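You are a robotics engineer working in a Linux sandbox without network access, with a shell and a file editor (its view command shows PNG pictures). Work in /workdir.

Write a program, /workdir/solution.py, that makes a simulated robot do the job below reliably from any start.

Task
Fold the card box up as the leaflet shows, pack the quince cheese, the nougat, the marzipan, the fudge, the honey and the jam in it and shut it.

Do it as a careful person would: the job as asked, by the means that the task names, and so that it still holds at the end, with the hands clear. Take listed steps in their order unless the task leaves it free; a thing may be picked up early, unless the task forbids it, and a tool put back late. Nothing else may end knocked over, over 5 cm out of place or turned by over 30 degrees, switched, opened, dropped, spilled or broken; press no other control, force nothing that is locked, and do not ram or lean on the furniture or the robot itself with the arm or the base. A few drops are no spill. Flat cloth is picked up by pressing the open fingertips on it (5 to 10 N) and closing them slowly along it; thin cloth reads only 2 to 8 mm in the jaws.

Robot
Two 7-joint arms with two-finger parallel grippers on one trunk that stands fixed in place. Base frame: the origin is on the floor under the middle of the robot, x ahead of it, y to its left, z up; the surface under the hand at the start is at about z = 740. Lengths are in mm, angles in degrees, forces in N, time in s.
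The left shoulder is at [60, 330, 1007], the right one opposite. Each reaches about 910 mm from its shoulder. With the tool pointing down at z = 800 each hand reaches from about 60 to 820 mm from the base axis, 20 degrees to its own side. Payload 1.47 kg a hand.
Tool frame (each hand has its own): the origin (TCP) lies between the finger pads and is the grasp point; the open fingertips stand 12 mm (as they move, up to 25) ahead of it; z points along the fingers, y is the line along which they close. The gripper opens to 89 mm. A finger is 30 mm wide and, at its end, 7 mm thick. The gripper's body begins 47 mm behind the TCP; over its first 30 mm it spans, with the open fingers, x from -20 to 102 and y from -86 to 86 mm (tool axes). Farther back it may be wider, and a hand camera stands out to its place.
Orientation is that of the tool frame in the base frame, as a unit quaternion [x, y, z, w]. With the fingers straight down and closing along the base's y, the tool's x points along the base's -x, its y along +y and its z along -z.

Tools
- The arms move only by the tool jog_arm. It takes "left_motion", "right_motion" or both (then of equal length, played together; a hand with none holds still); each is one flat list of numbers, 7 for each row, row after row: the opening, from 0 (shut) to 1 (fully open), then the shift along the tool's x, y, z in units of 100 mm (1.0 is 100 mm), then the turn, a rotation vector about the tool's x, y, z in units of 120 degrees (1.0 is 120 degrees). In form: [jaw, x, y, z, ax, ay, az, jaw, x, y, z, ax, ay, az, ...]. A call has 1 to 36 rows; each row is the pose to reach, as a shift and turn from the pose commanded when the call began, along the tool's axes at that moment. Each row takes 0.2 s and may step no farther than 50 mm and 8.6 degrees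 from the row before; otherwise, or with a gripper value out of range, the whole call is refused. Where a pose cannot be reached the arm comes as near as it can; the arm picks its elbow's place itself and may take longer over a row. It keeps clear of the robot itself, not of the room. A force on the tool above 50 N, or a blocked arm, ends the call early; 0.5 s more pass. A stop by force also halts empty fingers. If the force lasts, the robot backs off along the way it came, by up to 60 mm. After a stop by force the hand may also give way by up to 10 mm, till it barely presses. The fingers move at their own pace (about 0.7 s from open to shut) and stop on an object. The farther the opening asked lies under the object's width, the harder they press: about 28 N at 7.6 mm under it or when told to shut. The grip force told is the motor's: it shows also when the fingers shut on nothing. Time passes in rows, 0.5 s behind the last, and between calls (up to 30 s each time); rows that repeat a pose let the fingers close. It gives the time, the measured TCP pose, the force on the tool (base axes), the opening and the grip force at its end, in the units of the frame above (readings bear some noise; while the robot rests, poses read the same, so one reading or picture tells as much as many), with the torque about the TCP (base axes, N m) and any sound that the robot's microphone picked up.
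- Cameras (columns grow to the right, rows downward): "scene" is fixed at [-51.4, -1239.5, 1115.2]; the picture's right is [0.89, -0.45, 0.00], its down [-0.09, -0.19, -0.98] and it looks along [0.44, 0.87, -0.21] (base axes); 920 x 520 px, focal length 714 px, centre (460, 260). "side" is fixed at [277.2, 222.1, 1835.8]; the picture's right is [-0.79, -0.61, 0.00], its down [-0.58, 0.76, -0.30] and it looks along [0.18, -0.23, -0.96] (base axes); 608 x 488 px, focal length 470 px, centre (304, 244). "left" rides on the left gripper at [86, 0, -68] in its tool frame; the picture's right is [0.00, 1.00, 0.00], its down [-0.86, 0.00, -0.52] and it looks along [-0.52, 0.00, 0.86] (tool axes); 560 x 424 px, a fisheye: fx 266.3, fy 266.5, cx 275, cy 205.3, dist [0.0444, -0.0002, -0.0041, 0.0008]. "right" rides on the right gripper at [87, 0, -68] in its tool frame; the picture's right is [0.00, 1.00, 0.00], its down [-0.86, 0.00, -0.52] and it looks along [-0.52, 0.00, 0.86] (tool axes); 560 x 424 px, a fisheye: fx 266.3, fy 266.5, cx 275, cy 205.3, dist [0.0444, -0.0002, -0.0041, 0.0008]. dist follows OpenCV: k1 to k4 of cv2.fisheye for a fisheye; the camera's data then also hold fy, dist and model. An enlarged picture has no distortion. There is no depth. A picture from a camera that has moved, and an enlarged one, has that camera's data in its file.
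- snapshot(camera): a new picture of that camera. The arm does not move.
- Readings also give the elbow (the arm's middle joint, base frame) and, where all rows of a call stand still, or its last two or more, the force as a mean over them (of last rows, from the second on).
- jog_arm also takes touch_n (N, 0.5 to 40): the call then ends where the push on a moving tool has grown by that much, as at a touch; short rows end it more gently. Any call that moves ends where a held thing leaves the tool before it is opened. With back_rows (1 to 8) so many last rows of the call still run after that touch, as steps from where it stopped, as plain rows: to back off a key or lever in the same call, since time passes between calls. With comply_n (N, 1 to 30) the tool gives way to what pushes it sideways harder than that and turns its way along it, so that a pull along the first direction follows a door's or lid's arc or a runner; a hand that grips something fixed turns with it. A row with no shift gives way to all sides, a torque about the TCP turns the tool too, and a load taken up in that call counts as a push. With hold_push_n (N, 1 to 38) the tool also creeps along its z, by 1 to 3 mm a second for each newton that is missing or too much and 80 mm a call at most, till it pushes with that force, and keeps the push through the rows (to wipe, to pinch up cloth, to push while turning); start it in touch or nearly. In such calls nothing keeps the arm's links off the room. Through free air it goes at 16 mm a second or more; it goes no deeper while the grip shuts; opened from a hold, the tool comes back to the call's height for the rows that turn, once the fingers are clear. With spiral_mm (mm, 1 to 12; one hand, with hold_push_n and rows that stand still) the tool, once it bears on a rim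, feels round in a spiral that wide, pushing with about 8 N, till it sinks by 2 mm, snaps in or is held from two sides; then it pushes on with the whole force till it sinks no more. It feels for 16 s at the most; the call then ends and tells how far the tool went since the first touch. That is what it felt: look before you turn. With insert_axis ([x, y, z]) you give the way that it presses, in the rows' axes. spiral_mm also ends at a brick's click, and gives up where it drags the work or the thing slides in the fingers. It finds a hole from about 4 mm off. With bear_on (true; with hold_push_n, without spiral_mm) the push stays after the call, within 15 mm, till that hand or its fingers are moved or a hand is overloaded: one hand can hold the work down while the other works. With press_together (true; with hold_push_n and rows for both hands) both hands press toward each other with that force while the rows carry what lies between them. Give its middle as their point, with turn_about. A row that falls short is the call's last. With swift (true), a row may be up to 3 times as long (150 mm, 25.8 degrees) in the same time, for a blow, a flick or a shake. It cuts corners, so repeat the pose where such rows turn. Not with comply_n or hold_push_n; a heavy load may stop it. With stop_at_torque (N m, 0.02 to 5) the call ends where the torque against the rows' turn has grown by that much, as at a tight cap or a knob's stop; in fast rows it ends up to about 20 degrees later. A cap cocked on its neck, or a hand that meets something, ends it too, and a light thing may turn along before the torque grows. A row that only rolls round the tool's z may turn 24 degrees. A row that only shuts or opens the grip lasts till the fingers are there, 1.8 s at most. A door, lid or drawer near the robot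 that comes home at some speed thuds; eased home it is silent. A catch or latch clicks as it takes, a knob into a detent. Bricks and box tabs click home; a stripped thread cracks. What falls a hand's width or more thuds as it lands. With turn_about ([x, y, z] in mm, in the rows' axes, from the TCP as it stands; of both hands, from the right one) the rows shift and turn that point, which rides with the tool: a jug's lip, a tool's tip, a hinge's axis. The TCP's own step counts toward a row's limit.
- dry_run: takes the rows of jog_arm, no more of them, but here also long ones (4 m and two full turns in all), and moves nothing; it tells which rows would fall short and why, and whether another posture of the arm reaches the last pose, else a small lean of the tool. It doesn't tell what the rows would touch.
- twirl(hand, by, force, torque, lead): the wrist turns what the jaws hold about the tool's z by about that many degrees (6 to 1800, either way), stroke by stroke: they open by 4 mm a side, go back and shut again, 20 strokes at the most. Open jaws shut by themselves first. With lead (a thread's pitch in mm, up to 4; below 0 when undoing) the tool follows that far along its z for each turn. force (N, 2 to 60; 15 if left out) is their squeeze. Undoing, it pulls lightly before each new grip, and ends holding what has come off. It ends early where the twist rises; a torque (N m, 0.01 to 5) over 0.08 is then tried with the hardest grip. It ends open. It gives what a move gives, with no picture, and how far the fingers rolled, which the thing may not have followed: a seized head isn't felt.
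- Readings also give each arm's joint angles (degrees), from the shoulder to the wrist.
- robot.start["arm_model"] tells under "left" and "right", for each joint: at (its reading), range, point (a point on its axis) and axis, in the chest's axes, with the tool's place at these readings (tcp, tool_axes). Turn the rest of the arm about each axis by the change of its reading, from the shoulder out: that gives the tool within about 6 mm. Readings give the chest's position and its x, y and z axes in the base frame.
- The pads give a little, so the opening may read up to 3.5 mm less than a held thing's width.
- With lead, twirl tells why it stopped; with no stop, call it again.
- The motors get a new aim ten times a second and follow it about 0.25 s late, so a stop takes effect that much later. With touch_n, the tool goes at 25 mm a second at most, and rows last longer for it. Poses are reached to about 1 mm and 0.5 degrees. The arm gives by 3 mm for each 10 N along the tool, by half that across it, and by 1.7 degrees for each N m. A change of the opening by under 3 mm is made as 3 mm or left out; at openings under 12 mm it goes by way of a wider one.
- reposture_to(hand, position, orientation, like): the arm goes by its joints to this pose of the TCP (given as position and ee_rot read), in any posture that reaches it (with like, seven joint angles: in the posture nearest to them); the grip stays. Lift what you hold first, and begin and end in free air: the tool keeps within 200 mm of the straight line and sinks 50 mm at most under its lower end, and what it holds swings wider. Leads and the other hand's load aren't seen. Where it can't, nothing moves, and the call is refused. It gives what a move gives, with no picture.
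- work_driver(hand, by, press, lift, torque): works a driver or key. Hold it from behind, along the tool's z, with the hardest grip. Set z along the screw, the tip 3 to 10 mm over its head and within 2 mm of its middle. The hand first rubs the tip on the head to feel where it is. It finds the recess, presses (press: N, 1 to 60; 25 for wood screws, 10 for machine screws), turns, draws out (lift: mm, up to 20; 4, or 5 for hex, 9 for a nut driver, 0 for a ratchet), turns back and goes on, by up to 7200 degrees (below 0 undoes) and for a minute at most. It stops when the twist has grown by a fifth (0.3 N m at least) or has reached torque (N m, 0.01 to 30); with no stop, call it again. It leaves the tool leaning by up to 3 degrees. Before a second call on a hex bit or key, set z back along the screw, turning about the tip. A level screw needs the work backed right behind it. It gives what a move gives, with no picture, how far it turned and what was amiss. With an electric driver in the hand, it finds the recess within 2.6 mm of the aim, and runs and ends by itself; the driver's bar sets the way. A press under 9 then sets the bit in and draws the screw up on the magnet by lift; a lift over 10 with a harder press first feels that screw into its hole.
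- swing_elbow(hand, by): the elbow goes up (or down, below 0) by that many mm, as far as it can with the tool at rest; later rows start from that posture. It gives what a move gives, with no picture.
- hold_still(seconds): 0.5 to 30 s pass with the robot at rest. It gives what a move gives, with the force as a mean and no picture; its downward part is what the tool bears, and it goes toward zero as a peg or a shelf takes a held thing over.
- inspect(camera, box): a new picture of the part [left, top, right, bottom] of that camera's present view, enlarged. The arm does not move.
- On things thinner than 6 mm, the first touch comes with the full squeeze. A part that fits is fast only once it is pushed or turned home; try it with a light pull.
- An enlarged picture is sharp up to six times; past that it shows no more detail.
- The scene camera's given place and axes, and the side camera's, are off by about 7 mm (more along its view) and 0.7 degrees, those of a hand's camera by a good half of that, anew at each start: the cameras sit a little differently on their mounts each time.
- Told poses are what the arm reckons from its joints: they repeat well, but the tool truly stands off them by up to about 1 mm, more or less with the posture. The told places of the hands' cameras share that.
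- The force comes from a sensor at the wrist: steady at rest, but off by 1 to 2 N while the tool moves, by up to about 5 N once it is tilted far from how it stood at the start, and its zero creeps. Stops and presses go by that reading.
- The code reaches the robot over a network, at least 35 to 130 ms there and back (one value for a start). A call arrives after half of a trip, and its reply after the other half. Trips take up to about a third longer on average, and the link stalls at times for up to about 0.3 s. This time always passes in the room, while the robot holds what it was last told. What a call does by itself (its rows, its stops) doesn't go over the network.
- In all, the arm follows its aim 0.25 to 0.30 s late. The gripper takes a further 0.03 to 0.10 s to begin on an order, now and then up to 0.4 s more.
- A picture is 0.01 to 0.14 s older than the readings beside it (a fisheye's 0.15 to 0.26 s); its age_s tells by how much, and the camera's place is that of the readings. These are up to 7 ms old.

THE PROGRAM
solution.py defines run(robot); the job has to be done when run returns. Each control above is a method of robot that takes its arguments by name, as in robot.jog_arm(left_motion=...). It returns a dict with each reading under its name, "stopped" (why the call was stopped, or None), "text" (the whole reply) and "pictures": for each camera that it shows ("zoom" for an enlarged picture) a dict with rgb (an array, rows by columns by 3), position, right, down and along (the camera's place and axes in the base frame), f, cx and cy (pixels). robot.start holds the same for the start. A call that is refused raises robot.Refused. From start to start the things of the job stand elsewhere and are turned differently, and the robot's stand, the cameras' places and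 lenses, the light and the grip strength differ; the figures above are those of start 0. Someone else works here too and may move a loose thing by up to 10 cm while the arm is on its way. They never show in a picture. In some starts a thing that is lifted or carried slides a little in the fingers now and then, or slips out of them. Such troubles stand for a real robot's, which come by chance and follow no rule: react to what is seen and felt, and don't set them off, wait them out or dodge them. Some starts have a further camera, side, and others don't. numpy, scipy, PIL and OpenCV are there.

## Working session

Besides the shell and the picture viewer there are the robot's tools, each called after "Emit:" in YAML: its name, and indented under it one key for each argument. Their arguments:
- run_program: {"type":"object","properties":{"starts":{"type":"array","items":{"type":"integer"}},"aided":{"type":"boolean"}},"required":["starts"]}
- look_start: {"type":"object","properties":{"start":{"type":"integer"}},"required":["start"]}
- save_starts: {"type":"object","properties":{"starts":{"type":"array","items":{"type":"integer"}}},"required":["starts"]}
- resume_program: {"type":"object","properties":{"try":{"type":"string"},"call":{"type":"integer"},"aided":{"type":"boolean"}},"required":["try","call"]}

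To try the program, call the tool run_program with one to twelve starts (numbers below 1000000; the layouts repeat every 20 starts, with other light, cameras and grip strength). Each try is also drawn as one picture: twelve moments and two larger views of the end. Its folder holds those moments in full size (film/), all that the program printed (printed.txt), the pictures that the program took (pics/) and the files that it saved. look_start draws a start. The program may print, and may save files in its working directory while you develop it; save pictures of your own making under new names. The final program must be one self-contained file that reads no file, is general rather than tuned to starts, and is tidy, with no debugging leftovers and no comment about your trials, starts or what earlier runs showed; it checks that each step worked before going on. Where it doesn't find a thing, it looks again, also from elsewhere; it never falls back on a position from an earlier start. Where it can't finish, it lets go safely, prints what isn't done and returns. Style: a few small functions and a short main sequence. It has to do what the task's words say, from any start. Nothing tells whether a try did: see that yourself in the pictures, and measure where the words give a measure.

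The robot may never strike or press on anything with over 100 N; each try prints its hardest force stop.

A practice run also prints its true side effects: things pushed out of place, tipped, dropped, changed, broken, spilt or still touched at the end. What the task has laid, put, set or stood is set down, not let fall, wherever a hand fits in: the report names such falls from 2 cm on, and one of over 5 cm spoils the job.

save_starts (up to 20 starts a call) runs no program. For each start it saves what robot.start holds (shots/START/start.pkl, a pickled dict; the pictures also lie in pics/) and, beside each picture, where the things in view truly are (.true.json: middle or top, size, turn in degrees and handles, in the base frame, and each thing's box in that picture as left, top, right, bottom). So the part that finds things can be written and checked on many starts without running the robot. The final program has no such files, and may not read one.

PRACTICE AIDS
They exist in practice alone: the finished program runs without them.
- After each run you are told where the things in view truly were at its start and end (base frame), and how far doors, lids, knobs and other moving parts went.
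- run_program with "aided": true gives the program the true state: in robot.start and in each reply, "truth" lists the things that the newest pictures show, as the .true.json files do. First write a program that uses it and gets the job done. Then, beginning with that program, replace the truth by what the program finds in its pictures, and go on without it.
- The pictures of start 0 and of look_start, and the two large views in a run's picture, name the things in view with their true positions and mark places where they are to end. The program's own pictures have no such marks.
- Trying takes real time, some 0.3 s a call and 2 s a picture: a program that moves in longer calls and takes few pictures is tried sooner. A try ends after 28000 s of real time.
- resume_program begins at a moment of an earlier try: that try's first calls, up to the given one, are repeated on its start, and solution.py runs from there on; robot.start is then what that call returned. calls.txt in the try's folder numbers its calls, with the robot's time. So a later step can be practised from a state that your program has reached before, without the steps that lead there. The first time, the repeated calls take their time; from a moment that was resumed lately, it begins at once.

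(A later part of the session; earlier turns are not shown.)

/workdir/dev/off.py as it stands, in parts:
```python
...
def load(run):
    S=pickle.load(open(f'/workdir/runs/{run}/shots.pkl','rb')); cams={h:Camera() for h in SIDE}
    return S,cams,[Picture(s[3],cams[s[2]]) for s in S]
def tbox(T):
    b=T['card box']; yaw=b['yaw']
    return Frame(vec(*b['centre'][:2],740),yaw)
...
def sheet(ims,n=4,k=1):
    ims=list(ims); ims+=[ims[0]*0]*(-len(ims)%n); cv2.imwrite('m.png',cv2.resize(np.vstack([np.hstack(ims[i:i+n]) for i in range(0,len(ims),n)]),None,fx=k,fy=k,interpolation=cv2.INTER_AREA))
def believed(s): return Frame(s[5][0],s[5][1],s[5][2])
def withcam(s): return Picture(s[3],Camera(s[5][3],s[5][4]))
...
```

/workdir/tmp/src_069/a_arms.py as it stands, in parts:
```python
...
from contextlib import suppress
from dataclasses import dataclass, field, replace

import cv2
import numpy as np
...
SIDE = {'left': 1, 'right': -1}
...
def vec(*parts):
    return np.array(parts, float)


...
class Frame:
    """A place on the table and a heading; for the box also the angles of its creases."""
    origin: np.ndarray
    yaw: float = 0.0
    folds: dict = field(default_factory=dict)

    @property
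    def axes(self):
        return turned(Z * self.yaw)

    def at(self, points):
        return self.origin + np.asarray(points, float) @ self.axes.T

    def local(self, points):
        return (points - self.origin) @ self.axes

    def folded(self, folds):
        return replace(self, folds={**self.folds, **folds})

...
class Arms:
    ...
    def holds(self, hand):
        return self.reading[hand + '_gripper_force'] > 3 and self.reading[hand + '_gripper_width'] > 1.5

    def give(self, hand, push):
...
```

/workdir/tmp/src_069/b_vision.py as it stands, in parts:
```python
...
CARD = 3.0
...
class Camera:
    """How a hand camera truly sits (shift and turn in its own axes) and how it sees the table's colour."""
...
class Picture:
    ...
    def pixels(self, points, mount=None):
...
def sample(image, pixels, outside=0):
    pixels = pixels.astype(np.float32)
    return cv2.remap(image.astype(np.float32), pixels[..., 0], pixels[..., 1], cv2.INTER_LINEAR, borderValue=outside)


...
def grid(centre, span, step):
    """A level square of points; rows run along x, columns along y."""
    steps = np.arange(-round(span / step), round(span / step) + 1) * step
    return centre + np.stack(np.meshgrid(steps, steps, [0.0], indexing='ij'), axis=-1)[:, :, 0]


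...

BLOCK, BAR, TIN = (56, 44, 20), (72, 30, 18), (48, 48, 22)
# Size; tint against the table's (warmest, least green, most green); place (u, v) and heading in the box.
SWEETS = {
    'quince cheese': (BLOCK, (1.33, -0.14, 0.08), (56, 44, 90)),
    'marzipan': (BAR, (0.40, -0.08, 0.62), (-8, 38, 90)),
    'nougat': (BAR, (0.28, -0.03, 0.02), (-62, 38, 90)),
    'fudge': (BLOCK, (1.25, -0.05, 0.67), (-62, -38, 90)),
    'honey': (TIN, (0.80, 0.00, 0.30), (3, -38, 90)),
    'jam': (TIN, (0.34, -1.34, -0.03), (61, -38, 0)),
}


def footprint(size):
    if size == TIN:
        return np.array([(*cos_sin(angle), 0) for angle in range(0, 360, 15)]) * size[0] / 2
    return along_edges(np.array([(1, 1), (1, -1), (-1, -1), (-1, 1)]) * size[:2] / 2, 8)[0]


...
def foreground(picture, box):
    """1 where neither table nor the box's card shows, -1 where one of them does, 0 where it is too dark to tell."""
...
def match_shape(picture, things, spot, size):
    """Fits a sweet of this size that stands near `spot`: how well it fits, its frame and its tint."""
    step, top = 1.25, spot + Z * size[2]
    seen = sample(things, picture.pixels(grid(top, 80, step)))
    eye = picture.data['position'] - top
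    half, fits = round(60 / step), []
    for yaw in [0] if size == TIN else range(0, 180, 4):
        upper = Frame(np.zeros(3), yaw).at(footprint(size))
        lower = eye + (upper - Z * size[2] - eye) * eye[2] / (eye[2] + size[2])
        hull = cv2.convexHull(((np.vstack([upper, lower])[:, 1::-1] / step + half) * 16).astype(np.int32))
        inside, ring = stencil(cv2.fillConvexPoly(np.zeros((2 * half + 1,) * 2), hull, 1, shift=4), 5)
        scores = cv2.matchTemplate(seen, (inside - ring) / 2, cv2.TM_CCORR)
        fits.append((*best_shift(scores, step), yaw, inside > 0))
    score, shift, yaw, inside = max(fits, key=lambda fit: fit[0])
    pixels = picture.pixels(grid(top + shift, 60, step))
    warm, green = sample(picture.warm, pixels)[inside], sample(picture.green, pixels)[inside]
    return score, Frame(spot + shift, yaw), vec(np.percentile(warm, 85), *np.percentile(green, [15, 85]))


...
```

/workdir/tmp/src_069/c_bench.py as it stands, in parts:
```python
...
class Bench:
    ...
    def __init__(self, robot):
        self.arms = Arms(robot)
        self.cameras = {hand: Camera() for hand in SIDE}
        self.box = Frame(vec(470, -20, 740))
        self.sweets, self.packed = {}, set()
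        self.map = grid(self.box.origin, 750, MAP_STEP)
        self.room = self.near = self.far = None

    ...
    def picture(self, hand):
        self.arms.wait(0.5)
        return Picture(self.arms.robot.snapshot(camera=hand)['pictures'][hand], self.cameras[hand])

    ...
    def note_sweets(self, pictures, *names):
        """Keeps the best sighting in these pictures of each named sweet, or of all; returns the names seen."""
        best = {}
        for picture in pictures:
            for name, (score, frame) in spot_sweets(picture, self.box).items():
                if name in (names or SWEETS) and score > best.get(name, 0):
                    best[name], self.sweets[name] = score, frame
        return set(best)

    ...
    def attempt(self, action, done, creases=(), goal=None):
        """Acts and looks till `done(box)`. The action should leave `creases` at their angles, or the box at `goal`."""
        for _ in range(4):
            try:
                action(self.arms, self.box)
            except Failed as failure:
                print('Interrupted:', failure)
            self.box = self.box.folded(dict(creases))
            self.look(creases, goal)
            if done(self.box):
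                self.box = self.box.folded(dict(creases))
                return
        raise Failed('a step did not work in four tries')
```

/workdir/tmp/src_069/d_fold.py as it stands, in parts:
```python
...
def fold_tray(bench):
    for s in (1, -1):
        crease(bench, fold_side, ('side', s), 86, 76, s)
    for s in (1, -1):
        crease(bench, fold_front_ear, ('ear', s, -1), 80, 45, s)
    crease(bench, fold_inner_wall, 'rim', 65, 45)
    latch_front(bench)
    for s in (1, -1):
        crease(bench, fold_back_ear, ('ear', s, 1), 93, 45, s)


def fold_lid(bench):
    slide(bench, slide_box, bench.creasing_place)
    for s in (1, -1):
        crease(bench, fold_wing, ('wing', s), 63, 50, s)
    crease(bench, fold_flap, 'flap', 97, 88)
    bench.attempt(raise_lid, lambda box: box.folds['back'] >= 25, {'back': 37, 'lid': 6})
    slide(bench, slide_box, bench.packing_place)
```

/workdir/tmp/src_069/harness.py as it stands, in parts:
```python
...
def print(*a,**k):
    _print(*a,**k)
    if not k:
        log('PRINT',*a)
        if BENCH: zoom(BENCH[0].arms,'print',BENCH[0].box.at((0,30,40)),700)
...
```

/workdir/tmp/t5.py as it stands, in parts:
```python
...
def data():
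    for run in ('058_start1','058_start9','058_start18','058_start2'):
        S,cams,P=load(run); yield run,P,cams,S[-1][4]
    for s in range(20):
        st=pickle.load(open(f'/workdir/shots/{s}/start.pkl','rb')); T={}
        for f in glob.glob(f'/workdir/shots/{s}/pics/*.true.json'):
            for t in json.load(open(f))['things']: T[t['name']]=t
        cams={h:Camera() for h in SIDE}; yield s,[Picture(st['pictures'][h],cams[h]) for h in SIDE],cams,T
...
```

```bash
cd /workdir && grep -n "LOOK #486" runs/069_start45/log.txt; awk '/LOOK #486/{f=1} f' runs/069_start45/log.txt | cut -c1-210 | head -70; ls runs/069_start45; ls runs/069_start45/film
```

```text
384:LOOK #486 0.84 box(400.0,19.1,740.5)y-90.1 err(0.1,0.0)
LOOK #486 0.84 box(400.0,19.1,740.5)y-90.1 err(0.1,0.0)
#487 t927 rest:589 | (400,19)y-90  | L:w0 R:w0 
#488 t928 rest:590 T | (400,19)y-90  | L:w0 R:w0 
#490 t932 find:1066 | (400,19)y-90  | L:w39 R:w0 
#490 t932 find:1066 T | (400,19)y-90  | L:w39 R:w0 
SWEETS #492  qui(477,502)y40e(1,0)+1
#493 t936 pick:1087 | (400,19)y-90  | L:w60 R:w0 
#494 t937 pick:1088 | (400,19)y-90  | L:w60 R:w0 
#495 t938 pick:1090 | (400,19)y-90  | L:w44 R:w0 
#496 t939 carry:1100 | (400,19)y-90  | L:w44 R:w0 
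#497 t945 carry:1100 | (400,19)y-90 bw=37 | L:w39 R:w0 stopped in row 26 (left hand): the held thing left the tool; the comma
PRINT Interrupted: stopped in row 26 (left hand): the held thing left the tool; the commanded pose is now the measured one
#499 t946 rest:589 | (400,19)y-90  | L:w39 R:w0 
#501 t953 rest:590 | (400,19)y-90  | L:w0 R:w0 
#501 t953 rest:590 T | (400,19)y-90  | L:w0 R:w0 
LOOK #505 0.85 box(399.9,19.3,740.5)y-90.0 err(0.3,0.1)
#507 t962 find:1066 | (400,19)y-90  | L:w39 R:w0 
#507 t962 find:1066 T | (400,19)y-90  | L:w39 R:w0 
SWEETS #509  qui(398,284)y56e(1,-0)+1
#510 t967 find:1066 T | (400,19)y-90  | L:w39 R:w0 
SWEETS #512  qui(398,284)y56e(1,0)+1
#513 t971 pick:1087 | (400,19)y-90  | L:w60 R:w0 
#514 t973 pick:1088 | (400,19)y-90  | L:w60 R:w0 
#515 t975 pick:1090 | (400,19)y-90  | L:w44 R:w0 
#516 t976 carry:1100 | (400,19)y-90  | L:w44 R:w0 
#517 t981 carry:1100 | (400,19)y-90  | L:w44 R:w0 
#518 t983 carry:1100 | (400,19)y-90  | L:w44 R:w0 stopped in row 2 (left hand): the force on the tool changed by as much
#519 t985 set_down:1114 | (400,19)y-90  | L:w50 R:w0 
#520 t986 rest:589 | (400,19)y-90  | L:w50 R:w0 
#522 t993 rest:590 | (400,19)y-90  | L:F(2,-0,-0)w0 R:w0 
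#522 t993 rest:590 T | (400,19)y-90  | L:F(2,-0,-0)w0 R:w0 
LOOK #526 0.85 box(399.7,19.2,740.5)y-90.1 err(0.2,0.3)
#528 t1002 find:1066 | (400,19)y-90  | L:w25 R:w0 
#528 t1002 find:1066 T | (400,19)y-90  | L:w25 R:w0 
SWEETS #530  mar(286,433)y68e(1,1)-1
#531 t1005 pick:1087 | (400,19)y-90  | L:w46 R:w0 
#532 t1007 pick:1088 | (400,19)y-90  | L:w46 R:w0 
#533 t1008 pick:1090 | (400,19)y-90  | L:w30 R:w0 
#534 t1009 carry:1100 | (400,19)y-90  | L:F(2,0,-1)w30 R:w0 
#535 t1012 carry:1100 | (400,19)y-90  | L:w25 R:w0 stopped in row 15 (left hand): the held thing left the tool; the comma
PRINT Interrupted: stopped in row 15 (left hand): the held thing left the tool; the commanded pose is now the measured one
#537 t1013 rest:589 | (400,19)y-90  | L:w25 R:w0 
#539 t1020 rest:590 | (400,19)y-90  | L:w0 R:w0 
#539 t1020 rest:590 T | (400,19)y-90  | L:w0 R:w0 
LOOK #543 0.88 box(399.9,19.2,740.5)y-90.1 err(0.2,0.1)
#545 t1028 find:1066 | (400,19)y-90  | L:F(2,0,-0)w25 R:w0 
#545 t1028 find:1066 T | (400,19)y-90  | L:F(2,0,-0)w25 R:w0 
SWEETS #547  mar(371,205)y0e(1,0)+0
#548 t1032 find:1066 T | (400,19)y-90  | L:F(2,-0,-0)w25 R:w0 
SWEETS #550  mar(370,205)y0e(2,-0)+0
#551 t1036 pick:1087 | (400,19)y-90  | L:w46 R:w0 
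#552 t1037 pick:1088 | (400,19)y-90  | L:F(2,0,-0)w46 R:w0 
#553 t1039 pick:1090 | (400,19)y-90  | L:w30 R:w0 
#554 t1040 carry:1100 | (400,19)y-90  | L:F(2,0,-1)w30 R:w0 
#555 t1043 carry:1100 | (400,19)y-90  | L:w25 R:w0 stopped in row 14 (left hand): the held thing left the tool; the comma
PRINT Interrupted: stopped in row 14 (left hand): the held thing left the tool; the commanded pose is now the measured one
#557 t1044 rest:589 | (400,19)y-90  | L:w25 R:w0 
#559 t1051 rest:590 | (400,19)y-90  | L:w0 R:w0 
#559 t1051 rest:590 T | (400,19)y-90  | L:w0 R:w0 
LOOK #563 0.86 box(399.8,19.3,740.5)y-90.0 err(0.3,0.2)
#565 t1060 find:1066 | (400,19)y-90  | L:w25 R:w0 
#565 t1060 find:1066 T | (400,19)y-90  | L:w25 R:w0 
SWEETS #567 
#568 t1063 find:1066 T | (400,19)y-90  | L:w25 R:w0 
SWEETS #570 
#571 t1066 rest:589 | (400,19)y-90  | L:F(2,0,-0)w25 R:w0 
#573 t1072 rest:590 | (400,19)y-90  | L:F(2,0,-0)w0 R:w0 
#573 t1072 rest:590 T | (400,19)y-90  | L:F(2,0,-0)w0 R:w0 
#574 t1078 tour:607 T | (400,19)y-90  | L:F(2,0,-0)w0 R:w0 
#577 t1082 tour:607 T | (400,19)y-90  | L:F(2,0,-0)w0 R:w0 
calls.txt
film
film.png
full.txt
log.txt
pics
printed.txt
shots.pkl
solution.py
states.pkl
z_095_print.png
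z_498_print.png
z_536_print.png
z_556_print.png
z_740_print.png
00_0s.png
01_40s.png
02_100s.png
03_142s.png
04_197s.png
05_334s.png
06_461s.png
07_705s.png
08_829s.png
09_968s.png
10_1196s.png
11_1348s.png
```

```bash
cd /workdir && grep -E "Interrupted|left the tool|slipped" runs/06[4-9]*/log.txt | cut -c1-230
```

```text
runs/064_start0/log.txt:#59 t110 carry:1084 | (566,-108)y28  | L:w38 R:w0 stopped in row 5 (left hand): the held thing left the tool; the comman
runs/064_start0/log.txt:PRINT Interrupted: stopped in row 5 (left hand): the held thing left the tool; the commanded pose is now the measured one
runs/064_start0/log.txt:PRINT Interrupted: stopped in row 22 (left hand): the force on the tool passed its limit at 50 N (the readings are from after the stop); the commanded pose is now the measured one
runs/065_start21/log.txt:PRINT Interrupted: the quince cheese was not gripped squarely
runs/065_start21/log.txt:PRINT Interrupted: the nougat was not found
runs/065_start21/log.txt:PRINT Interrupted: the nougat was not found
runs/065_start21/log.txt:PRINT Interrupted: the nougat was not found
runs/065_start21/log.txt:PRINT Interrupted: the nougat was not found
runs/065_start21/log.txt:PRINT Interrupted: the nougat was not found
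runs/065_start21/log.txt:PRINT Interrupted: the nougat was not found
runs/065_start21/log.txt:PRINT Interrupted: the nougat was not found
runs/065_start21/log.txt:PRINT Interrupted: the nougat was not found
runs/065_start21/log.txt:PRINT Interrupted: the nougat was not found
runs/065_start21/log.txt:PRINT Interrupted: the nougat was not found
runs/065_start21/log.txt:PRINT Interrupted: the nougat was not found
runs/065_start21/log.txt:PRINT Interrupted: the nougat was not found
runs/065_start21/log.txt:PRINT Interrupted: the nougat was not found
runs/065_start21/log.txt:PRINT Interrupted: the nougat was not found
runs/065_start24/log.txt:#568 t1144 carry:1087 | (400,20)y-90  | L:w0 R:F(1,-1,-1)w42 stopped in row 9 (right hand): the held thing left the tool; the comma
runs/065_start24/log.txt:PRINT Interrupted: stopped in row 9 (right hand): the held thing left the tool; the commanded pose is now the measured one
runs/065_start29/log.txt:PRINT Interrupted: the jam was not gripped squarely
runs/065_start39/log.txt:PRINT Interrupted: stopped in row 3 (right hand): the force on the tool passed its limit at 50 N (the readings are from after the stop); the commanded pose is now the measured one
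runs/069_start21/log.txt:#414 t798 carry:1100 | (395,18)y-90  | L:w39 R:w0 stopped in row 1 (left hand): the held thing left the tool; the comman
runs/069_start21/log.txt:PRINT Interrupted: stopped in row 1 (left hand): the held thing left the tool; the commanded pose is now the measured one
runs/069_start21/log.txt:#485 t926 carry:1100 | (395,18)y-90  | L:w0 R:w39 stopped in row 8 (right hand): the held thing left the tool; the comma
runs/069_start21/log.txt:PRINT Interrupted: stopped in row 8 (right hand): the held thing left the tool; the commanded pose is now the measured one
runs/069_start21/log.txt:PRINT Interrupted: the fudge slipped out
runs/069_start26/log.txt:PRINT Interrupted: the quince cheese was not gripped squarely
runs/069_start45/log.txt:PRINT Interrupted: the nougat slipped out
runs/069_start45/log.txt:#497 t945 carry:1100 | (400,19)y-90 bw=37 | L:w39 R:w0 stopped in row 26 (left hand): the held thing left the tool; the comma
runs/069_start45/log.txt:PRINT Interrupted: stopped in row 26 (left hand): the held thing left the tool; the commanded pose is now the measured one
runs/069_start45/log.txt:#535 t1012 carry:1100 | (400,19)y-90  | L:w25 R:w0 stopped in row 15 (left hand): the held thing left the tool; the comma
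runs/069_start45/log.txt:PRINT Interrupted: stopped in row 15 (left hand): the held thing left the tool; the commanded pose is now the measured one
runs/069_start45/log.txt:#555 t1043 carry:1100 | (400,19)y-90  | L:w25 R:w0 stopped in row 14 (left hand): the held thing left the tool; the comma
runs/069_start45/log.txt:PRINT Interrupted: stopped in row 14 (left hand): the held thing left the tool; the commanded pose is now the measured one
```

```bash
cd /workdir && cat > tmp/t29.py <<'E'
import re,glob
for r in sorted(glob.glob('/workdir/runs/06[4-9]*/')):
    try: L=open(r+'log.txt').read().split('\n'); F=open(r+'full.txt').read()
    except: continue
    blocks={int(m[1]):m[2] for m in re.finditer(r'^#(\d+) (.*?)(?=^#\d+ |\Z)',F,re.S|re.M)}
    out=[]; zp=None
    for l in L:
        m=re.match(r'#(\d+) t\d+ (\w+):',l)
        if not m: continue
        n=int(m[1]); b=blocks.get(n,'')
        if m[2]=='pick': last=b
        if m[2]=='carry' and 'changed by' in l:
            h='left' if 'left hand' in l else 'right'
            z=lambda t: float(re.search(h+r'_position: \[.*?,.*?, (.*?)\]',t)[1])
            out.append(round(z(b)-z(last),1))
    print(r.split('/')[-2],out)
E
python3 tmp/t29.py; grep -h "Lbe\|Rbe" runs/06[4-9]*/log.txt | grep ^LOOK | awk '{print $NF}' | tr '\n' ' '
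```

```text
064_start0 [-1.5, -1.4, 0.6, 1.5, 1.1, 1.8, 6.7, 0.7]
064_start18 [-1.0, -0.8, -1.8, 1.4, 1.3, 2.0, -2.1, 0.8, 0.4, 1.1]
065_start21 [-2.7]
065_start24 [-1.1, -1.5, 0.7, 1.3, 1.1, 5.9, 0.4, 0.6]
065_start29 [-0.1, -1.2, -1.4, 1.2, 1.6, 1.4, 1.7, 1.6, 1.2]
065_start39 [-1.3, -3.0, -1.3, 0.8, 2.1, 1.2, 0.2, -0.4, 0.4, 1.2]
069_start21 [-2.6, -0.8, -1.8, 1.6, 1.3, 1.2, -1.9, 1.5, 1.3, 0.5]
069_start26 [-1.2, -2.0, 0.9, 1.2, 2.3, 1.0, -0.9]
069_start44 [-1.6, -1.6, 0.2, 2.0, 2.2, -0.4, -0.4, 2.2]
069_start45 [-2.3, -3.1, -2.5, -1.0, 1.6]
Rbe=76 Lbe=95 Rbe=95 Lbe=95 Rbe=95 Lbe=95 Rbe=91 Lbe=95/96 Rbe=95 Lbe=79 Rbe=95 Lbe=95 Rbe=94 Lbe=95 Rbe=95 Lbe=95 Rbe=95/98 Lbe=94 
```

```bash
cd /workdir && cp -r src tmp/src_070pre && python3 - <<'E'
import re
def sub(f,a,b):
    s=open(f).read(); assert s.count(a)==1,(f,a,s.count(a)); open(f,'w').write(s.replace(a,b))
A,B,C,D,E_=['src/'+n for n in ('a_arms.py','b_vision.py','c_bench.py','d_fold.py','e_pack.py')]
sub(A,"from dataclasses import dataclass, field, replace\n","from dataclasses import dataclass, field, replace\nfrom itertools import product\n")
sub(A,'''    """A place on the table and a heading; for the box also the angles of its creases."""
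    origin: np.ndarray
    yaw: float = 0.0
    folds: dict = field(default_factory=dict)
''','''    """A place on the table and a heading; for the box also the angles of its creases, for a sweet its size."""
    origin: np.ndarray
    yaw: float = 0.0
    folds: dict = field(default_factory=dict)
    size: tuple = ()
''')
sub(A,'''    def folded(self, folds):''','''    def gap(self, points, length, width, radius=0):
        """How far these points are outside a rectangle with round corners, seen from above; below 0 inside."""
        beyond = abs(self.local(points)[..., :2]) - (length / 2 - radius, width / 2 - radius)
        return np.linalg.norm(np.maximum(beyond, 0), axis=-1) + np.minimum(beyond.max(axis=-1), 0) - radius

    def folded(self, folds):''')
sub(A,'''        return self.reading[hand + '_gripper_force'] > 3 and self.reading[hand + '_gripper_width'] > 1.5
''','''        opening, force = self.reading[hand + '_gripper_width'], self.reading[hand + '_gripper_force']
        return opening > 1.5 and (force > 3 or opening > self.sent[hand].opening + 2)
''')
s=open(B).read()
i=s.index("BLOCK, BAR, TIN ="); j=s.index("def footprint")
s=s[:i]+'''BLOCK, BAR, TIN = (56, 44, 20), (72, 30, 18), (48, 48, 22)
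# Size; the wrapper's tint against the table's (warm, green); place (u, v) and heading in the box.
SWEETS = {
    'quince cheese': (BLOCK, (1.47, 0.03), (53, 44, 90)),
    'nougat': (BAR, (0.21, -0.03), (-8, 39, 90)),
    'marzipan': (BAR, (0.52, 0.78), (-61, 39, 90)),
    'fudge': (BLOCK, (1.28, 0.73), (-62, -38, 90)),
    'honey': (TIN, (0.88, 0.35), (3, -38, 90)),
    'jam': (TIN, (0.31, -1.46), (61, -38, 0)),
}


'''+s[j:]
i=s.index("    warm, green = sample(picture.warm, pixels)[inside]")
s=s[:i]+'''    tints = sample(np.dstack([picture.warm, picture.green]), pixels)[inside]
    vivid = np.linalg.norm(tints - (0.5, 0), axis=1)
    return score, Frame(spot + shift, yaw, size=size), np.median(tints[vivid >= np.percentile(vivid, 70)], axis=0)


def wall_gap(box, points):
    """How far these points are outside the tray's walls; below 0 inside."""
    return box.gap(points, 212, 172) + 999 * ('front' not in box.folds)


def in_box(box, point):
    return wall_gap(box, point) < 0


def spot_sweets(picture, box, fallen=()):
    """The sweets below the camera: for each name, how well it matches and its frame. Fallen ones may lie on edge."""
    things, eye = foreground(picture, box), picture.data['position']
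    below = vec(*eye[:2], box.origin[2])
    points = grid(below + Z * 15, 1.1 * (eye - below)[2], 2)
    depth = 2 * cv2.distanceTransform((sample(things, picture.pixels(points)) > 0.5).astype(np.uint8), cv2.DIST_L2, 5)
    depth = cv2.GaussianBlur(depth, (0, 0), 3)
    peaks = (depth == cv2.dilate(depth, np.ones((15, 15)))) & (depth > 5.5) & (depth < 32)
    kinds = [(name, size, 0) for name, (size, _, _) in SWEETS.items()]
    kinds += [(name, (length, height, width), 0.04) for name, (length, width, height), _ in kinds if name in fallen]
    found = {}
    for spot in points[peaks]:
        spot = vec(*spot[:2], below[2] + CARD * in_box(box, spot))
        fits = {size: match_shape(picture, things, spot, size) for size in {size for _, size, _ in kinds}}
        score, name, size = max((fits[size][0] - 0.4 * np.linalg.norm(fits[size][2] - SWEETS[name][1]) - doubt,
                                 name, size) for name, size, doubt in kinds)
        if score > max(0.55, found.get(name, [0])[0]):
            found[name] = score, fits[size][1]
    return found
'''
open(B,'w').write(s)
sub(C,"self.sweets, self.packed = {}, set()","self.sweets, self.packed, self.fallen = {}, set(), set()")
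sub(C,"spot_sweets(picture, self.box).items()","spot_sweets(picture, self.box, self.fallen).items()")
sub(C,"        for _ in range(4):\n            try:\n                action","        for _ in range(6):\n            try:\n                action")
sub(C,"in four tries","in six tries")
sub(D,"('side', s), 86, 76, s)","('side', s), 86, 70, s)")
sub(D,"('wing', s), 63, 50, s)","('wing', s), 63, 45, s)")
E
python3 tmp/t24.py src 2>&1 | tail -12 | cut -c1-1500; python3 tmp/t24.py tmp/src_070pre 2>&1 | tail -8 | cut -c1-1500
```

```text
21 left [-0.02  0.05  4.99]
21 right [-0.05  0.06  4.81]
26 left [-0.06  0.09  5.  ]
26 right [0.03 0.04 4.81]
quince cheese 131 score [0.65 0.71 0.84] err [ 2.16  7.92 10.83]
nougat 99 score [0.61 0.66 0.88] err [ 2.09  8.43 11.64]
marzipan 119 score [0.55 0.57 0.86] err [2.23 7.31 8.57]
fudge 102 score [0.56 0.75 0.87] err [ 1.97  7.07 11.22]
honey 121 score [0.55 0.79 0.86] err [ 2.2   7.31 10.16]
jam 113 score [0.63 0.66 0.78] err [2.08 6.63 8.1 ]
miss [('065_start21#29tour', 'honey'), ('065_start21#158tour', 'honey'), ('069_start21#29tour', 'honey'), ('069_start21#501find', 'fudge'), ('069_start21#501find', 'honey'), ('069_start45#588tour', 'marzipan'), ('069_start45#596tour', 'marzipan'), ('069_start45#640tour', 'marzipan'), ('069_start45#714tour', 'marzipan'), ('069_start45#717tour', 'marzipan'), ('069_start45#720tour', 'marzipan'), ('069_start45#728tour', 'marzipan')]
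false [('065_start21#82sight', 'marzipan', np.float64(0.59), array([-17.,  -1.])), ('065_start21#132sight', 'marzipan', np.float64(0.6), array([-17.,  -1.])), ('065_start21#182sight', 'marzipan', np.float64(0.59), array([-18.,  -1.])), ('065_start24#545sight', 'nougat', np.float64(0.55), array([ -28., -754.])), ('065_start24#583sight', 'nougat', np.float64(0.6), array([  24., -606.])), ('069_start21#522find', 'nougat', np.float64(0.56), array([-126., -322.])), ('069_start44#519find', 'nougat', np.float64(0.57), array([ 359., -435.])), ('shot7left', 'honey', np.float64(0.86), array([  2., -13.])), ('shot13right', 'quince cheese', np.float64(0.83), array([-4., 13.])), ('shot19right', 'quince cheese', np.float64(0.85), array([ -8., -10.])), ('shot19right', 'marzipan', np.float64(0.75), array([-14., -11.])), ('shot20left', 'nougat', np.float64(0.87), array([-13.,  -2.])), ('shot31left', 'quince cheese', np.float64(0.83), array([  7., -10.])), ('shot33left', 'nougat', np.float64(0.88), array([10., -9.])), ('shot38left', 'quince cheese', np.float64(0.84), array([-11.,  13.])), ('shot38left', 'nougat', np.float64(0.9), array([-12.,  11.])), ('shot38left', 'marzipan', np.float64(0.87), array([-8., 11.])), ('shot47left', 'honey', np.float64(0.84), array([ -4., -18.])), ('shot55left', 'marzipan', np.float64(0.88), array([  7., -11.])), ('shot55right', 'honey', np.float64(0.9), array([ -5., -13.])), ('shot56right', 'quince cheese', np.float64(0.67), array([ -9., -13.])), ('shot58left', 
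Still running in the background as job /tmp/bash_jobs.1000/d103048b3205 (pid 16115).
```

```bash
cd /workdir && tail -8 /tmp/bash_jobs.1000/d103048b3205/stdout | cut -c1-1300
```

```text
quince cheese 131 score [0.61 0.67 0.86] err [ 2.16  7.92 10.83]
marzipan 101 score [0.7  0.77 0.85] err [1.9  7.29 8.57]
nougat 95 score [0.58 0.66 0.87] err [ 2.09  8.6  11.64]
fudge 102 score [0.56 0.78 0.86] err [ 1.97  7.07 11.22]
honey 124 score [0.57 0.75 0.85] err [ 2.12  7.28 10.16]
jam 113 score [0.61 0.7  0.78] err [2.08 6.63 8.1 ]
miss [('063_start11#278tour', 'nougat'), ('063_start11#292tour', 'nougat'), ('063_start11#358tour', 'nougat'), ('063_start11#372tour', 'nougat'), ('069_start21#501find', 'fudge'), ('069_start21#501find', 'honey'), ('069_start45#567find', 'marzipan'), ('069_start45#570find', 'marzipan'), ('069_start45#579tour', 'marzipan'), ('069_start45#582tour', 'marzipan'), ('069_start45#585tour', 'marzipan'), ('069_start45#588tour', 'marzipan'), ('069_start45#596tour', 'marzipan'), ('069_start45#611find', 'marzipan'), ('069_start45#614find', 'marzipan'), ('069_start45#623tour', 'marzipan'), ('069_start45#626tour', 'marzipan'), ('069_start45#629tour', 'marzipan'), ('069_start45#640tour', 'marzipan'), ('069_start45#655find', 'marzipan'), ('069_start45#658find', 'marzipan'), ('069_start45#667tour', 'marzipan'), ('069_start45#670tour', 'marzipan'), ('069_start45#673tour', 'marzipan'), ('069_start45#699find', 'marzipan'), ('069_start45#702find', 'marzipan'), ('069_start45#711tour', 'marzipan'), ('069_start45#714tour', 'marzipan'), ('069_start45#717tour', 'marzipan'), ('069_start45#720tour', 'marzipan'), ('069_start45#728tour', 'marzipan')]
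false [('069_start44#519find', 'nougat', np.float64(0.55), array([ 359., -435.])), ('shot7left', 'honey', np.float64(0.86), array([  2., -13.])), ('shot9left', 'nougat', np.float64(0.55), array([-22.,   7.])), ('shot13right', 'quince cheese', np.float64(0.79), array([-4., 13.])), ('shot19right', 'quince cheese', np.float64(0.85), array([ -8., -10.])), ('shot19right', 'marzipan', np.float64(0.75), array([-14., -11.])), ('shot20left', 'nougat', np.float64(0.87), array([-13.,  -2.])), ('shot31left', 'quince cheese', np.float64(0.8), array([  7., -10.])), ('shot33left', 'nougat', np.float64(0.86), array([10., -9.])), ('shot38left', 'quince cheese', np.float64(0.87), array([-11.,  13.])), ('shot38left', 'marzipan', np.float64(0.82), array([-8., 11.])), ('shot38left', 'nougat', np.float64(0.88), array([-12.,  11.])), ('shot47left', 'honey', np.float64(0.81), array([ -4., -18.])), ('shot55left', 'marzipan', np.float64(0.8), array([  7., -11.])), ('shot55right', 'honey', np.float64(0.89), array([ -5., -13.])), ('shot56right', 'quince cheese', np.float64(0.62), array([ -9., -13.])), ('shot58left', 'honey', np.float64(0.83), array([  6., -11.])), ('shot64left', 'quince cheese', np.float64(0.69), array([ -4., -16.])), ('shot77right', 'honey', np.float64(0.81), array([ -6., -11.])), ('shot78
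```

```bash
cd /workdir && cat > tmp/t30.py <<'E'
exec(open('/workdir/dev/off.py').read())
np.set_printoptions(precision=2)
ims=[]
for r,n,fallen in [('065_start24',545,()),('065_start24',583,()),('069_start21',522,()),('069_start44',519,()),('069_start21',501,()),('069_start45',567,('marzipan',)),('069_start45',570,('marzipan',)),('069_start45',585,('marzipan',))]:
    S=pickle.load(open(f'/workdir/runs/{r}/shots.pkl','rb')); s=[x for x in S if x[0]==n][0]; p=withcam(s); box=believed(s)
    f=spot_sweets(p,box,fallen); im=p.data['rgb'][:,:,::-1].copy()
    for name,(sc,fr) in f.items():
        t=s[4][name]; print(r,n,name,round(sc,2),fr.size,fr.origin[:2],fr.yaw,'true',t['centre'],t['yaw'],t['tilt'])
        cv2.polylines(im,[p.pixels(fr.at(footprint(fr.size)+Z*fr.size[2])).astype(np.int32)],True,(0,255,0))
    ims.append(im)
sheet(ims,4,0.8)
E
python3 tmp/t30.py
```

```text
065_start24 545 nougat 0.56 (72, 30, 18) [ 410.5  -672.65] 88 true [439.0, 81.0, 752.0] -90.0 0
065_start24 545 honey 0.88 (48, 48, 22) [ 480.25 -516.65] 0 true [481.0, -515.0, 751.0] 162.0 0
065_start24 545 jam 0.84 (48, 48, 22) [ 585.   -492.65] 0 true [586.0, -492.0, 751.0] -115.0 0
065_start24 583 nougat 0.6 (72, 30, 18) [ 462.75 -525.9 ] 88 true [439.0, 81.0, 752.0] -90.0 0
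065_start24 583 jam 0.84 (48, 48, 22) [ 501.25 -368.4 ] 0 true [502.0, -366.0, 751.0] -124.0 0
069_start21 522 nougat 0.56 (72, 30, 18) [ 307.25 -241.9 ] 172 true [433.0, 80.0, 752.0] -90.0 0
069_start21 522 fudge 0.86 (56, 44, 20) [ 438.25 -305.15] 0 true [440.0, -305.0, 750.0] -179.0 0
069_start21 522 jam 0.83 (48, 48, 22) [ 496.75 -430.65] 0 true [498.0, -430.0, 751.0] -40.0 0
069_start44 519 jam 0.76 (48, 48, 22) [ 584.6  -494.55] 0 true [586.0, -492.0, 751.0] -115.0 0
069_start44 519 nougat 0.57 (72, 30, 18) [ 794.1 -354.3] 176 true [435.0, 81.0, 752.0] -90.0 0
069_start21 501 jam 0.77 (48, 48, 22) [ 497.7  -432.45] 0 true [498.0, -430.0, 751.0] -40.0 0
069_start45 567 marzipan 0.7 (72, 18, 30) [370.15  98.85] 168 true [371.0, 98.0, 758.0] 0.0 90
069_start45 567 quince cheese 0.7 (56, 44, 20) [445.4  -36.15] 176 true [445.0, -37.0, 753.0] 0.0 0
069_start45 570 marzipan 0.77 (72, 18, 30) [370.55 100.2 ] 168 true [371.0, 98.0, 758.0] 0.0 90
069_start45 570 jam 0.72 (48, 48, 22) [ 379.8  -303.55] 0 true [380.0, -304.0, 751.0] -53.0 0
069_start45 570 quince cheese 0.85 (56, 44, 20) [447.05 -37.3 ] 0 true [445.0, -37.0, 753.0] 0.0 0
069_start45 570 honey 0.82 (48, 48, 22) [ 525.05 -303.55] 0 true [524.0, -303.0, 751.0] 91.0 0
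069_start45 570 nougat 0.86 (72, 30, 18) [642.05 429.2 ] 88 true [644.0, 428.0, 749.0] -180.0 0
069_start45 585 marzipan 0.75 (72, 18, 30) [370.45  97.45] 168 true [371.0, 98.0, 758.0] 0.0 90
069_start45 585 quince cheese 0.89 (56, 44, 20) [443.2 -38.3] 0 true [445.0, -37.0, 753.0] 0.0 0
069_start45 585 nougat 0.87 (72, 30, 18) [642.45 426.95] 88 true [644.0, 428.0, 749.0] -180.0 0
```

View /workdir/tmp/m.png

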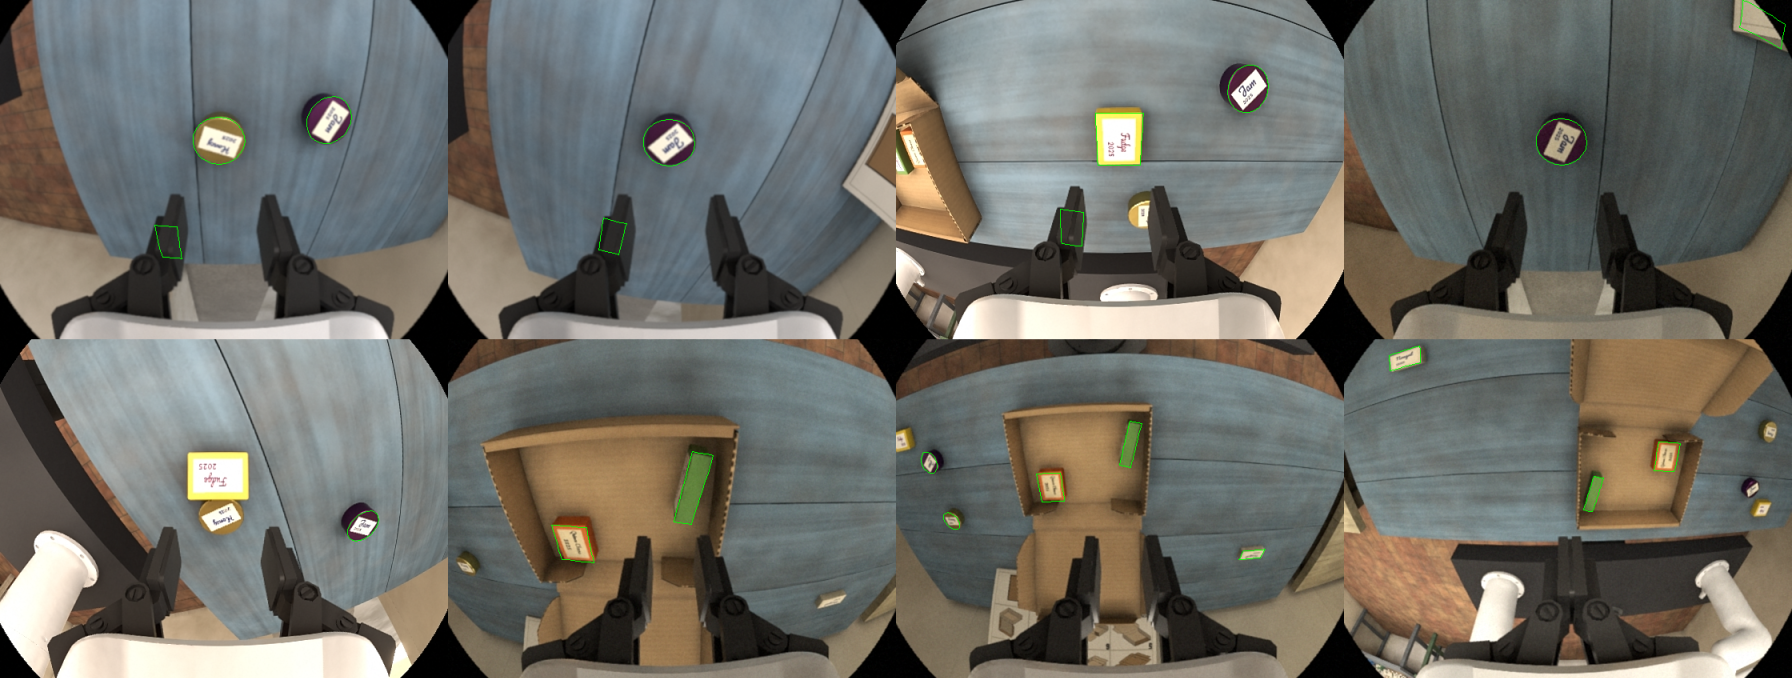

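```bash
cd /workdir && python3 - <<'E'
def sub(f,a,b):
    s=open(f).read(); assert s.count(a)==1,(f,a,s.count(a)); open(f,'w').write(s.replace(a,b))
B='src/b_vision.py'
sub(B,'''    depth = 2 * cv2.distanceTransform((sample(things, picture.pixels(points)) > 0.5).astype(np.uint8), cv2.DIST_L2, 5)
    depth = cv2.GaussianBlur(depth, (0, 0), 3)
    peaks = (depth == cv2.dilate(depth, np.ones((15, 15)))) & (depth > 5.5) & (depth < 32)
''','''    pixels = picture.pixels(points)
    depth = 2 * cv2.distanceTransform((sample(things, pixels) > 0.5).astype(np.uint8), cv2.DIST_L2, 5)
    depth = cv2.GaussianBlur(depth, (0, 0), 3)
    clear_of_fingers = pixels[..., 1] < picture.data['cy'] + 45
    peaks = (depth == cv2.dilate(depth, np.ones((15, 15)))) & (depth > 5.5) & (depth < 32) & clear_of_fingers
''')
E
cat > tmp/t31.py <<'E'
exec(open('/workdir/dev/off.py').read())
np.set_printoptions(precision=2)
for r in sorted(glob.glob('/workdir/runs/06[4-9]*/shots.pkl')):
    S=pickle.load(open(r,'rb')); cams={h:Camera([x for x in S if x[2]==h][-1][5][3]) for h in SIDE}
    box=tbox(S[0][4]); n={k:[] for k in SWEETS}
    for s in S[:12]:
        for k,(sc,f) in spot_sweets(Picture(s[3],cams[s[2]]),box).items():
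            e=np.linalg.norm((f.origin-S[11][4][k]['centre'])[:2]); n[k].append(f'{sc:.2f}'+('!' if e>10 else ''))
    print(r.split('/')[3],{k[:3]:' '.join(v) for k,v in n.items()})
S=pickle.load(open(f'/workdir/runs/069_start21/shots.pkl','rb'))
for s in S:
    if 495<s[0]<525: print(s[0],s[1],s[3]['position'],[ (s[4][k]['centre'],s[4][k]['tilt']) for k in('fudge','honey')])
E
python3 tmp/t31.py; grep -A45 "^#484" runs/069_start21/log.txt | cut -c1-150
```

```text
064_start0 {'qui': '0.89 0.86 0.79 0.86 0.86 0.87', 'nou': '0.87 0.55 0.86', 'mar': '0.85 0.85 0.87', 'fud': '0.83 0.86 0.88', 'hon': '0.84 0.83 0.82 0.88', 'jam': '0.77 0.70 0.79 0.88'}
064_start18 {'qui': '0.74 0.82 0.89 0.84', 'nou': '0.85 0.90 0.89 0.87 0.90 0.85', 'mar': '0.69 0.84 0.86 0.81 0.84 0.77 0.81', 'fud': '0.75 0.91 0.80', 'hon': '0.80 0.84 0.86 0.88', 'jam': '0.67 0.71 0.68'}
065_start21 {'qui': '0.74 0.82 0.88', 'nou': '0.84 0.66 0.67 0.72 0.66 0.82 0.56', 'mar': '0.86 0.88 0.89 0.62', 'fud': '0.77 0.83 0.82', 'hon': '0.85 0.84 0.86 0.89', 'jam': '0.77 0.68 0.80'}
065_start24 {'qui': '0.84 0.81 0.89', 'nou': '0.90 0.88 0.90 0.89 0.92 0.87 0.87', 'mar': '0.84 0.84 0.88 0.75 0.76', 'fud': '0.80 0.86 0.87', 'hon': '0.88 0.81 0.86', 'jam': '0.68 0.58 0.71'}
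065_start29 {'qui': '0.85 0.84', 'nou': '0.89', 'mar': '0.86 0.87 0.64 0.84', 'fud': '0.88 0.77 0.81 0.88 0.90', 'hon': '0.82 0.86 0.85 0.87 0.89 0.81 0.86', 'jam': '0.77 0.76 0.82 0.72 0.82'}
065_start39 {'qui': '0.82 0.72 0.82 0.84 0.74 0.79 0.89', 'nou': '0.89 0.87 0.88 0.90', 'mar': '0.83 0.88 0.88', 'fud': '0.75 0.85 0.62 0.90 0.78', 'hon': '0.88', 'jam': '0.77 0.68 0.73'}
069_start21 {'qui': '0.74 0.82 0.88', 'nou': '0.84 0.67 0.68 0.72 0.67 0.82 0.55', 'mar': '0.86 0.87 0.88 0.63', 'fud': '0.78 0.83 0.82', 'hon': '0.86 0.85 0.86 0.89', 'jam': '0.78 0.68 0.79'}
069_start26 {'qui': '0.68 0.77 0.76 0.89 0.72', 'nou': '0.87 0.86 0.91 0.78', 'mar': '0.85 0.88 0.88', 'fud': '0.80 0.85 0.89 0.91 0.93 0.85', 'hon': '0.83 0.80 0.81', 'jam': '0.69 0.74 0.72'}
069_start44 {'qui': '0.88 0.87 0.89', 'nou': '0.88 0.87 0.89 0.90 0.91 0.88 0.89', 'mar': '0.86 0.89 0.86 0.80 0.57 0.81', 'fud': '0.83 0.83 0.79', 'hon': '0.85 0.86 0.85', 'jam': '0.74 0.62 0.76'}
069_start45 {'qui': '0.80 0.84 0.89', 'nou': '0.87 0.86 0.62 0.89', 'mar': '0.77 0.80 0.84', 'fud': '0.83 0.73 0.76 0.80 0.86 0.81 0.91', 'hon': '0.85 0.83 0.88 0.87 0.90 0.91', 'jam': '0.74 0.71 0.84 0.69 0.73 0.80 0.90'}
497 find:1067 [ 312.5 -175.9  941.2] [([356.0, -297.0, 760.0], 31), ([340.0, -340.0, 751.0], 0)]
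501 find:1067 [ 389.7 -222.7  940.2] [([356.0, -297.0, 760.0], 31), ([340.0, -340.0, 751.0], 0)]
504 find:1067 [ 390.1 -222.4 1089.5] [([356.0, -297.0, 760.0], 31), ([340.0, -340.0, 751.0], 0)]
516 look:651 [ 391.9  336.6 1080.8] [([440.0, -305.0, 750.0], 0), ([340.0, -340.0, 751.0], 0)]
518 look:651 [ 392.1 -336.  1081.8] [([440.0, -305.0, 750.0], 0), ([340.0, -340.0, 751.0], 0)]
522 find:1067 [ 525.5 -301.9  941.8] [([440.0, -305.0, 750.0], 0), ([340.0, -340.0, 751.0], 0)]
#484 t924 carry:1100 | (395,18)y-90  | L:w0 R:w43 
#485 t926 carry:1100 | (395,18)y-90  | L:w0 R:w39 stopped in row 8 (right hand): the held thing left the tool; the comma
PRINT Interrupted: stopped in row 8 (right hand): the held thing left the tool; the commanded pose is now the measured one
#487 t927 rest:589 | (395,18)y-90  | L:w0 R:w39 
#489 t934 rest:590 | (395,18)y-90  | L:w0 R:w0 
#489 t934 rest:590 T | (395,18)y-90  | L:w0 R:w0 
LOOK #493 0.78 box(393.0,17.8,740.0)y-90.0 err(-0.2,2.0)
#495 t942 find:1066 | (395,18)y-90  | L:w0 R:w39 
#495 t942 find:1066 T | (395,18)y-90  | L:w0 R:w39 
SWEETS #497  fud(356,-302)y156e(0,5)+0
#499 t958 find:1066 | (395,18)y-90  | L:w0 R:w51 
#499 t958 find:1066 T | (395,18)y-90  | L:w0 R:w51 
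SWEETS #501 
#502 t962 find:1066 T | (395,18)y-90  | L:w0 R:w51 
SWEETS #504  fud(353,-299)y156e(3,2)+0
#505 t966 pick:1087 | (395,18)y-90  | L:w0 R:w72 
#506 t967 pick:1088 | (395,18)y-90  | L:w0 R:w72 
#507 t968 pick:1090 | (395,18)y-90  | L:w0 R:w55 
#508 t969 carry:1100 | (395,18)y-90  | L:w0 R:w55 
#509 t971 carry:1100 | (395,18)y-90  | L:w0 R:w55 
#510 t973 carry:1100 | (395,18)y-90  | L:w0 R:w55 stopped in row 2 (right hand): the force on the tool changed by as muc
#511 t975 set_down:1114 | (395,18)y-90  | L:w0 R:w62 
#512 t976 rest:589 | (395,18)y-90  | L:w0 R:w62 
#514 t982 rest:590 | (395,18)y-90  | L:w0 R:w0 
#514 t982 rest:590 T | (395,18)y-90  | L:w0 R:w0 
LOOK #518 0.80 box(392.8,17.9,740.0)y-90.0 err(-0.1,2.2)
#520 t988 find:1066 | (395,18)y-90  | L:w0 R:w39 
#520 t988 find:1066 T | (395,18)y-90  | L:w0 R:w39 
SWEETS #522  fud(438,-305)y0e(2,0)+1
#523 t991 pick:1087 | (395,18)y-90  | L:w0 R:w60 
#524 t993 pick:1088 | (395,18)y-90  | L:w0 R:w60 
#525 t995 pick:1090 | (395,18)y-90  | L:w0 R:w43 
#526 t996 carry:1100 | (395,18)y-90  | L:w0 R:w44 
PRINT Interrupted: the fudge slipped out
#529 t998 rest:589 | (395,18)y-90  | L:w0 R:w38 
#531 t1001 rest:590 | (395,18)y-90  | L:w0 R:w0 
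#531 t1001 rest:590 T | (395,18)y-90  | L:w0 R:w0 
LOOK #535 0.79 box(393.0,17.9,740.0)y-90.0 err(-0.1,2.0)
#537 t1008 find:1066 | (395,18)y-90  | L:w0 R:w39 
#537 t1008 find:1066 T | (395,18)y-90  | L:w0 R:w39 
SWEETS #539  fud(437,-304)y0e(2,-1)+1
#540 t1011 pick:1087 | (395,18)y-90  | L:w0 R:w60 
#541 t1013 pick:1088 | (395,18)y-90  | L:w0 R:w60 
#542 t1014 pick:1090 | (395,18)y-90  | L:w0 R:w43 
#543 t1015 carry:1100 | (395,18)y-90  | L:w0 R:w43 
#545 t1024 carry:1100 | (395,18)y-90  | L:w0 R:w43 
```

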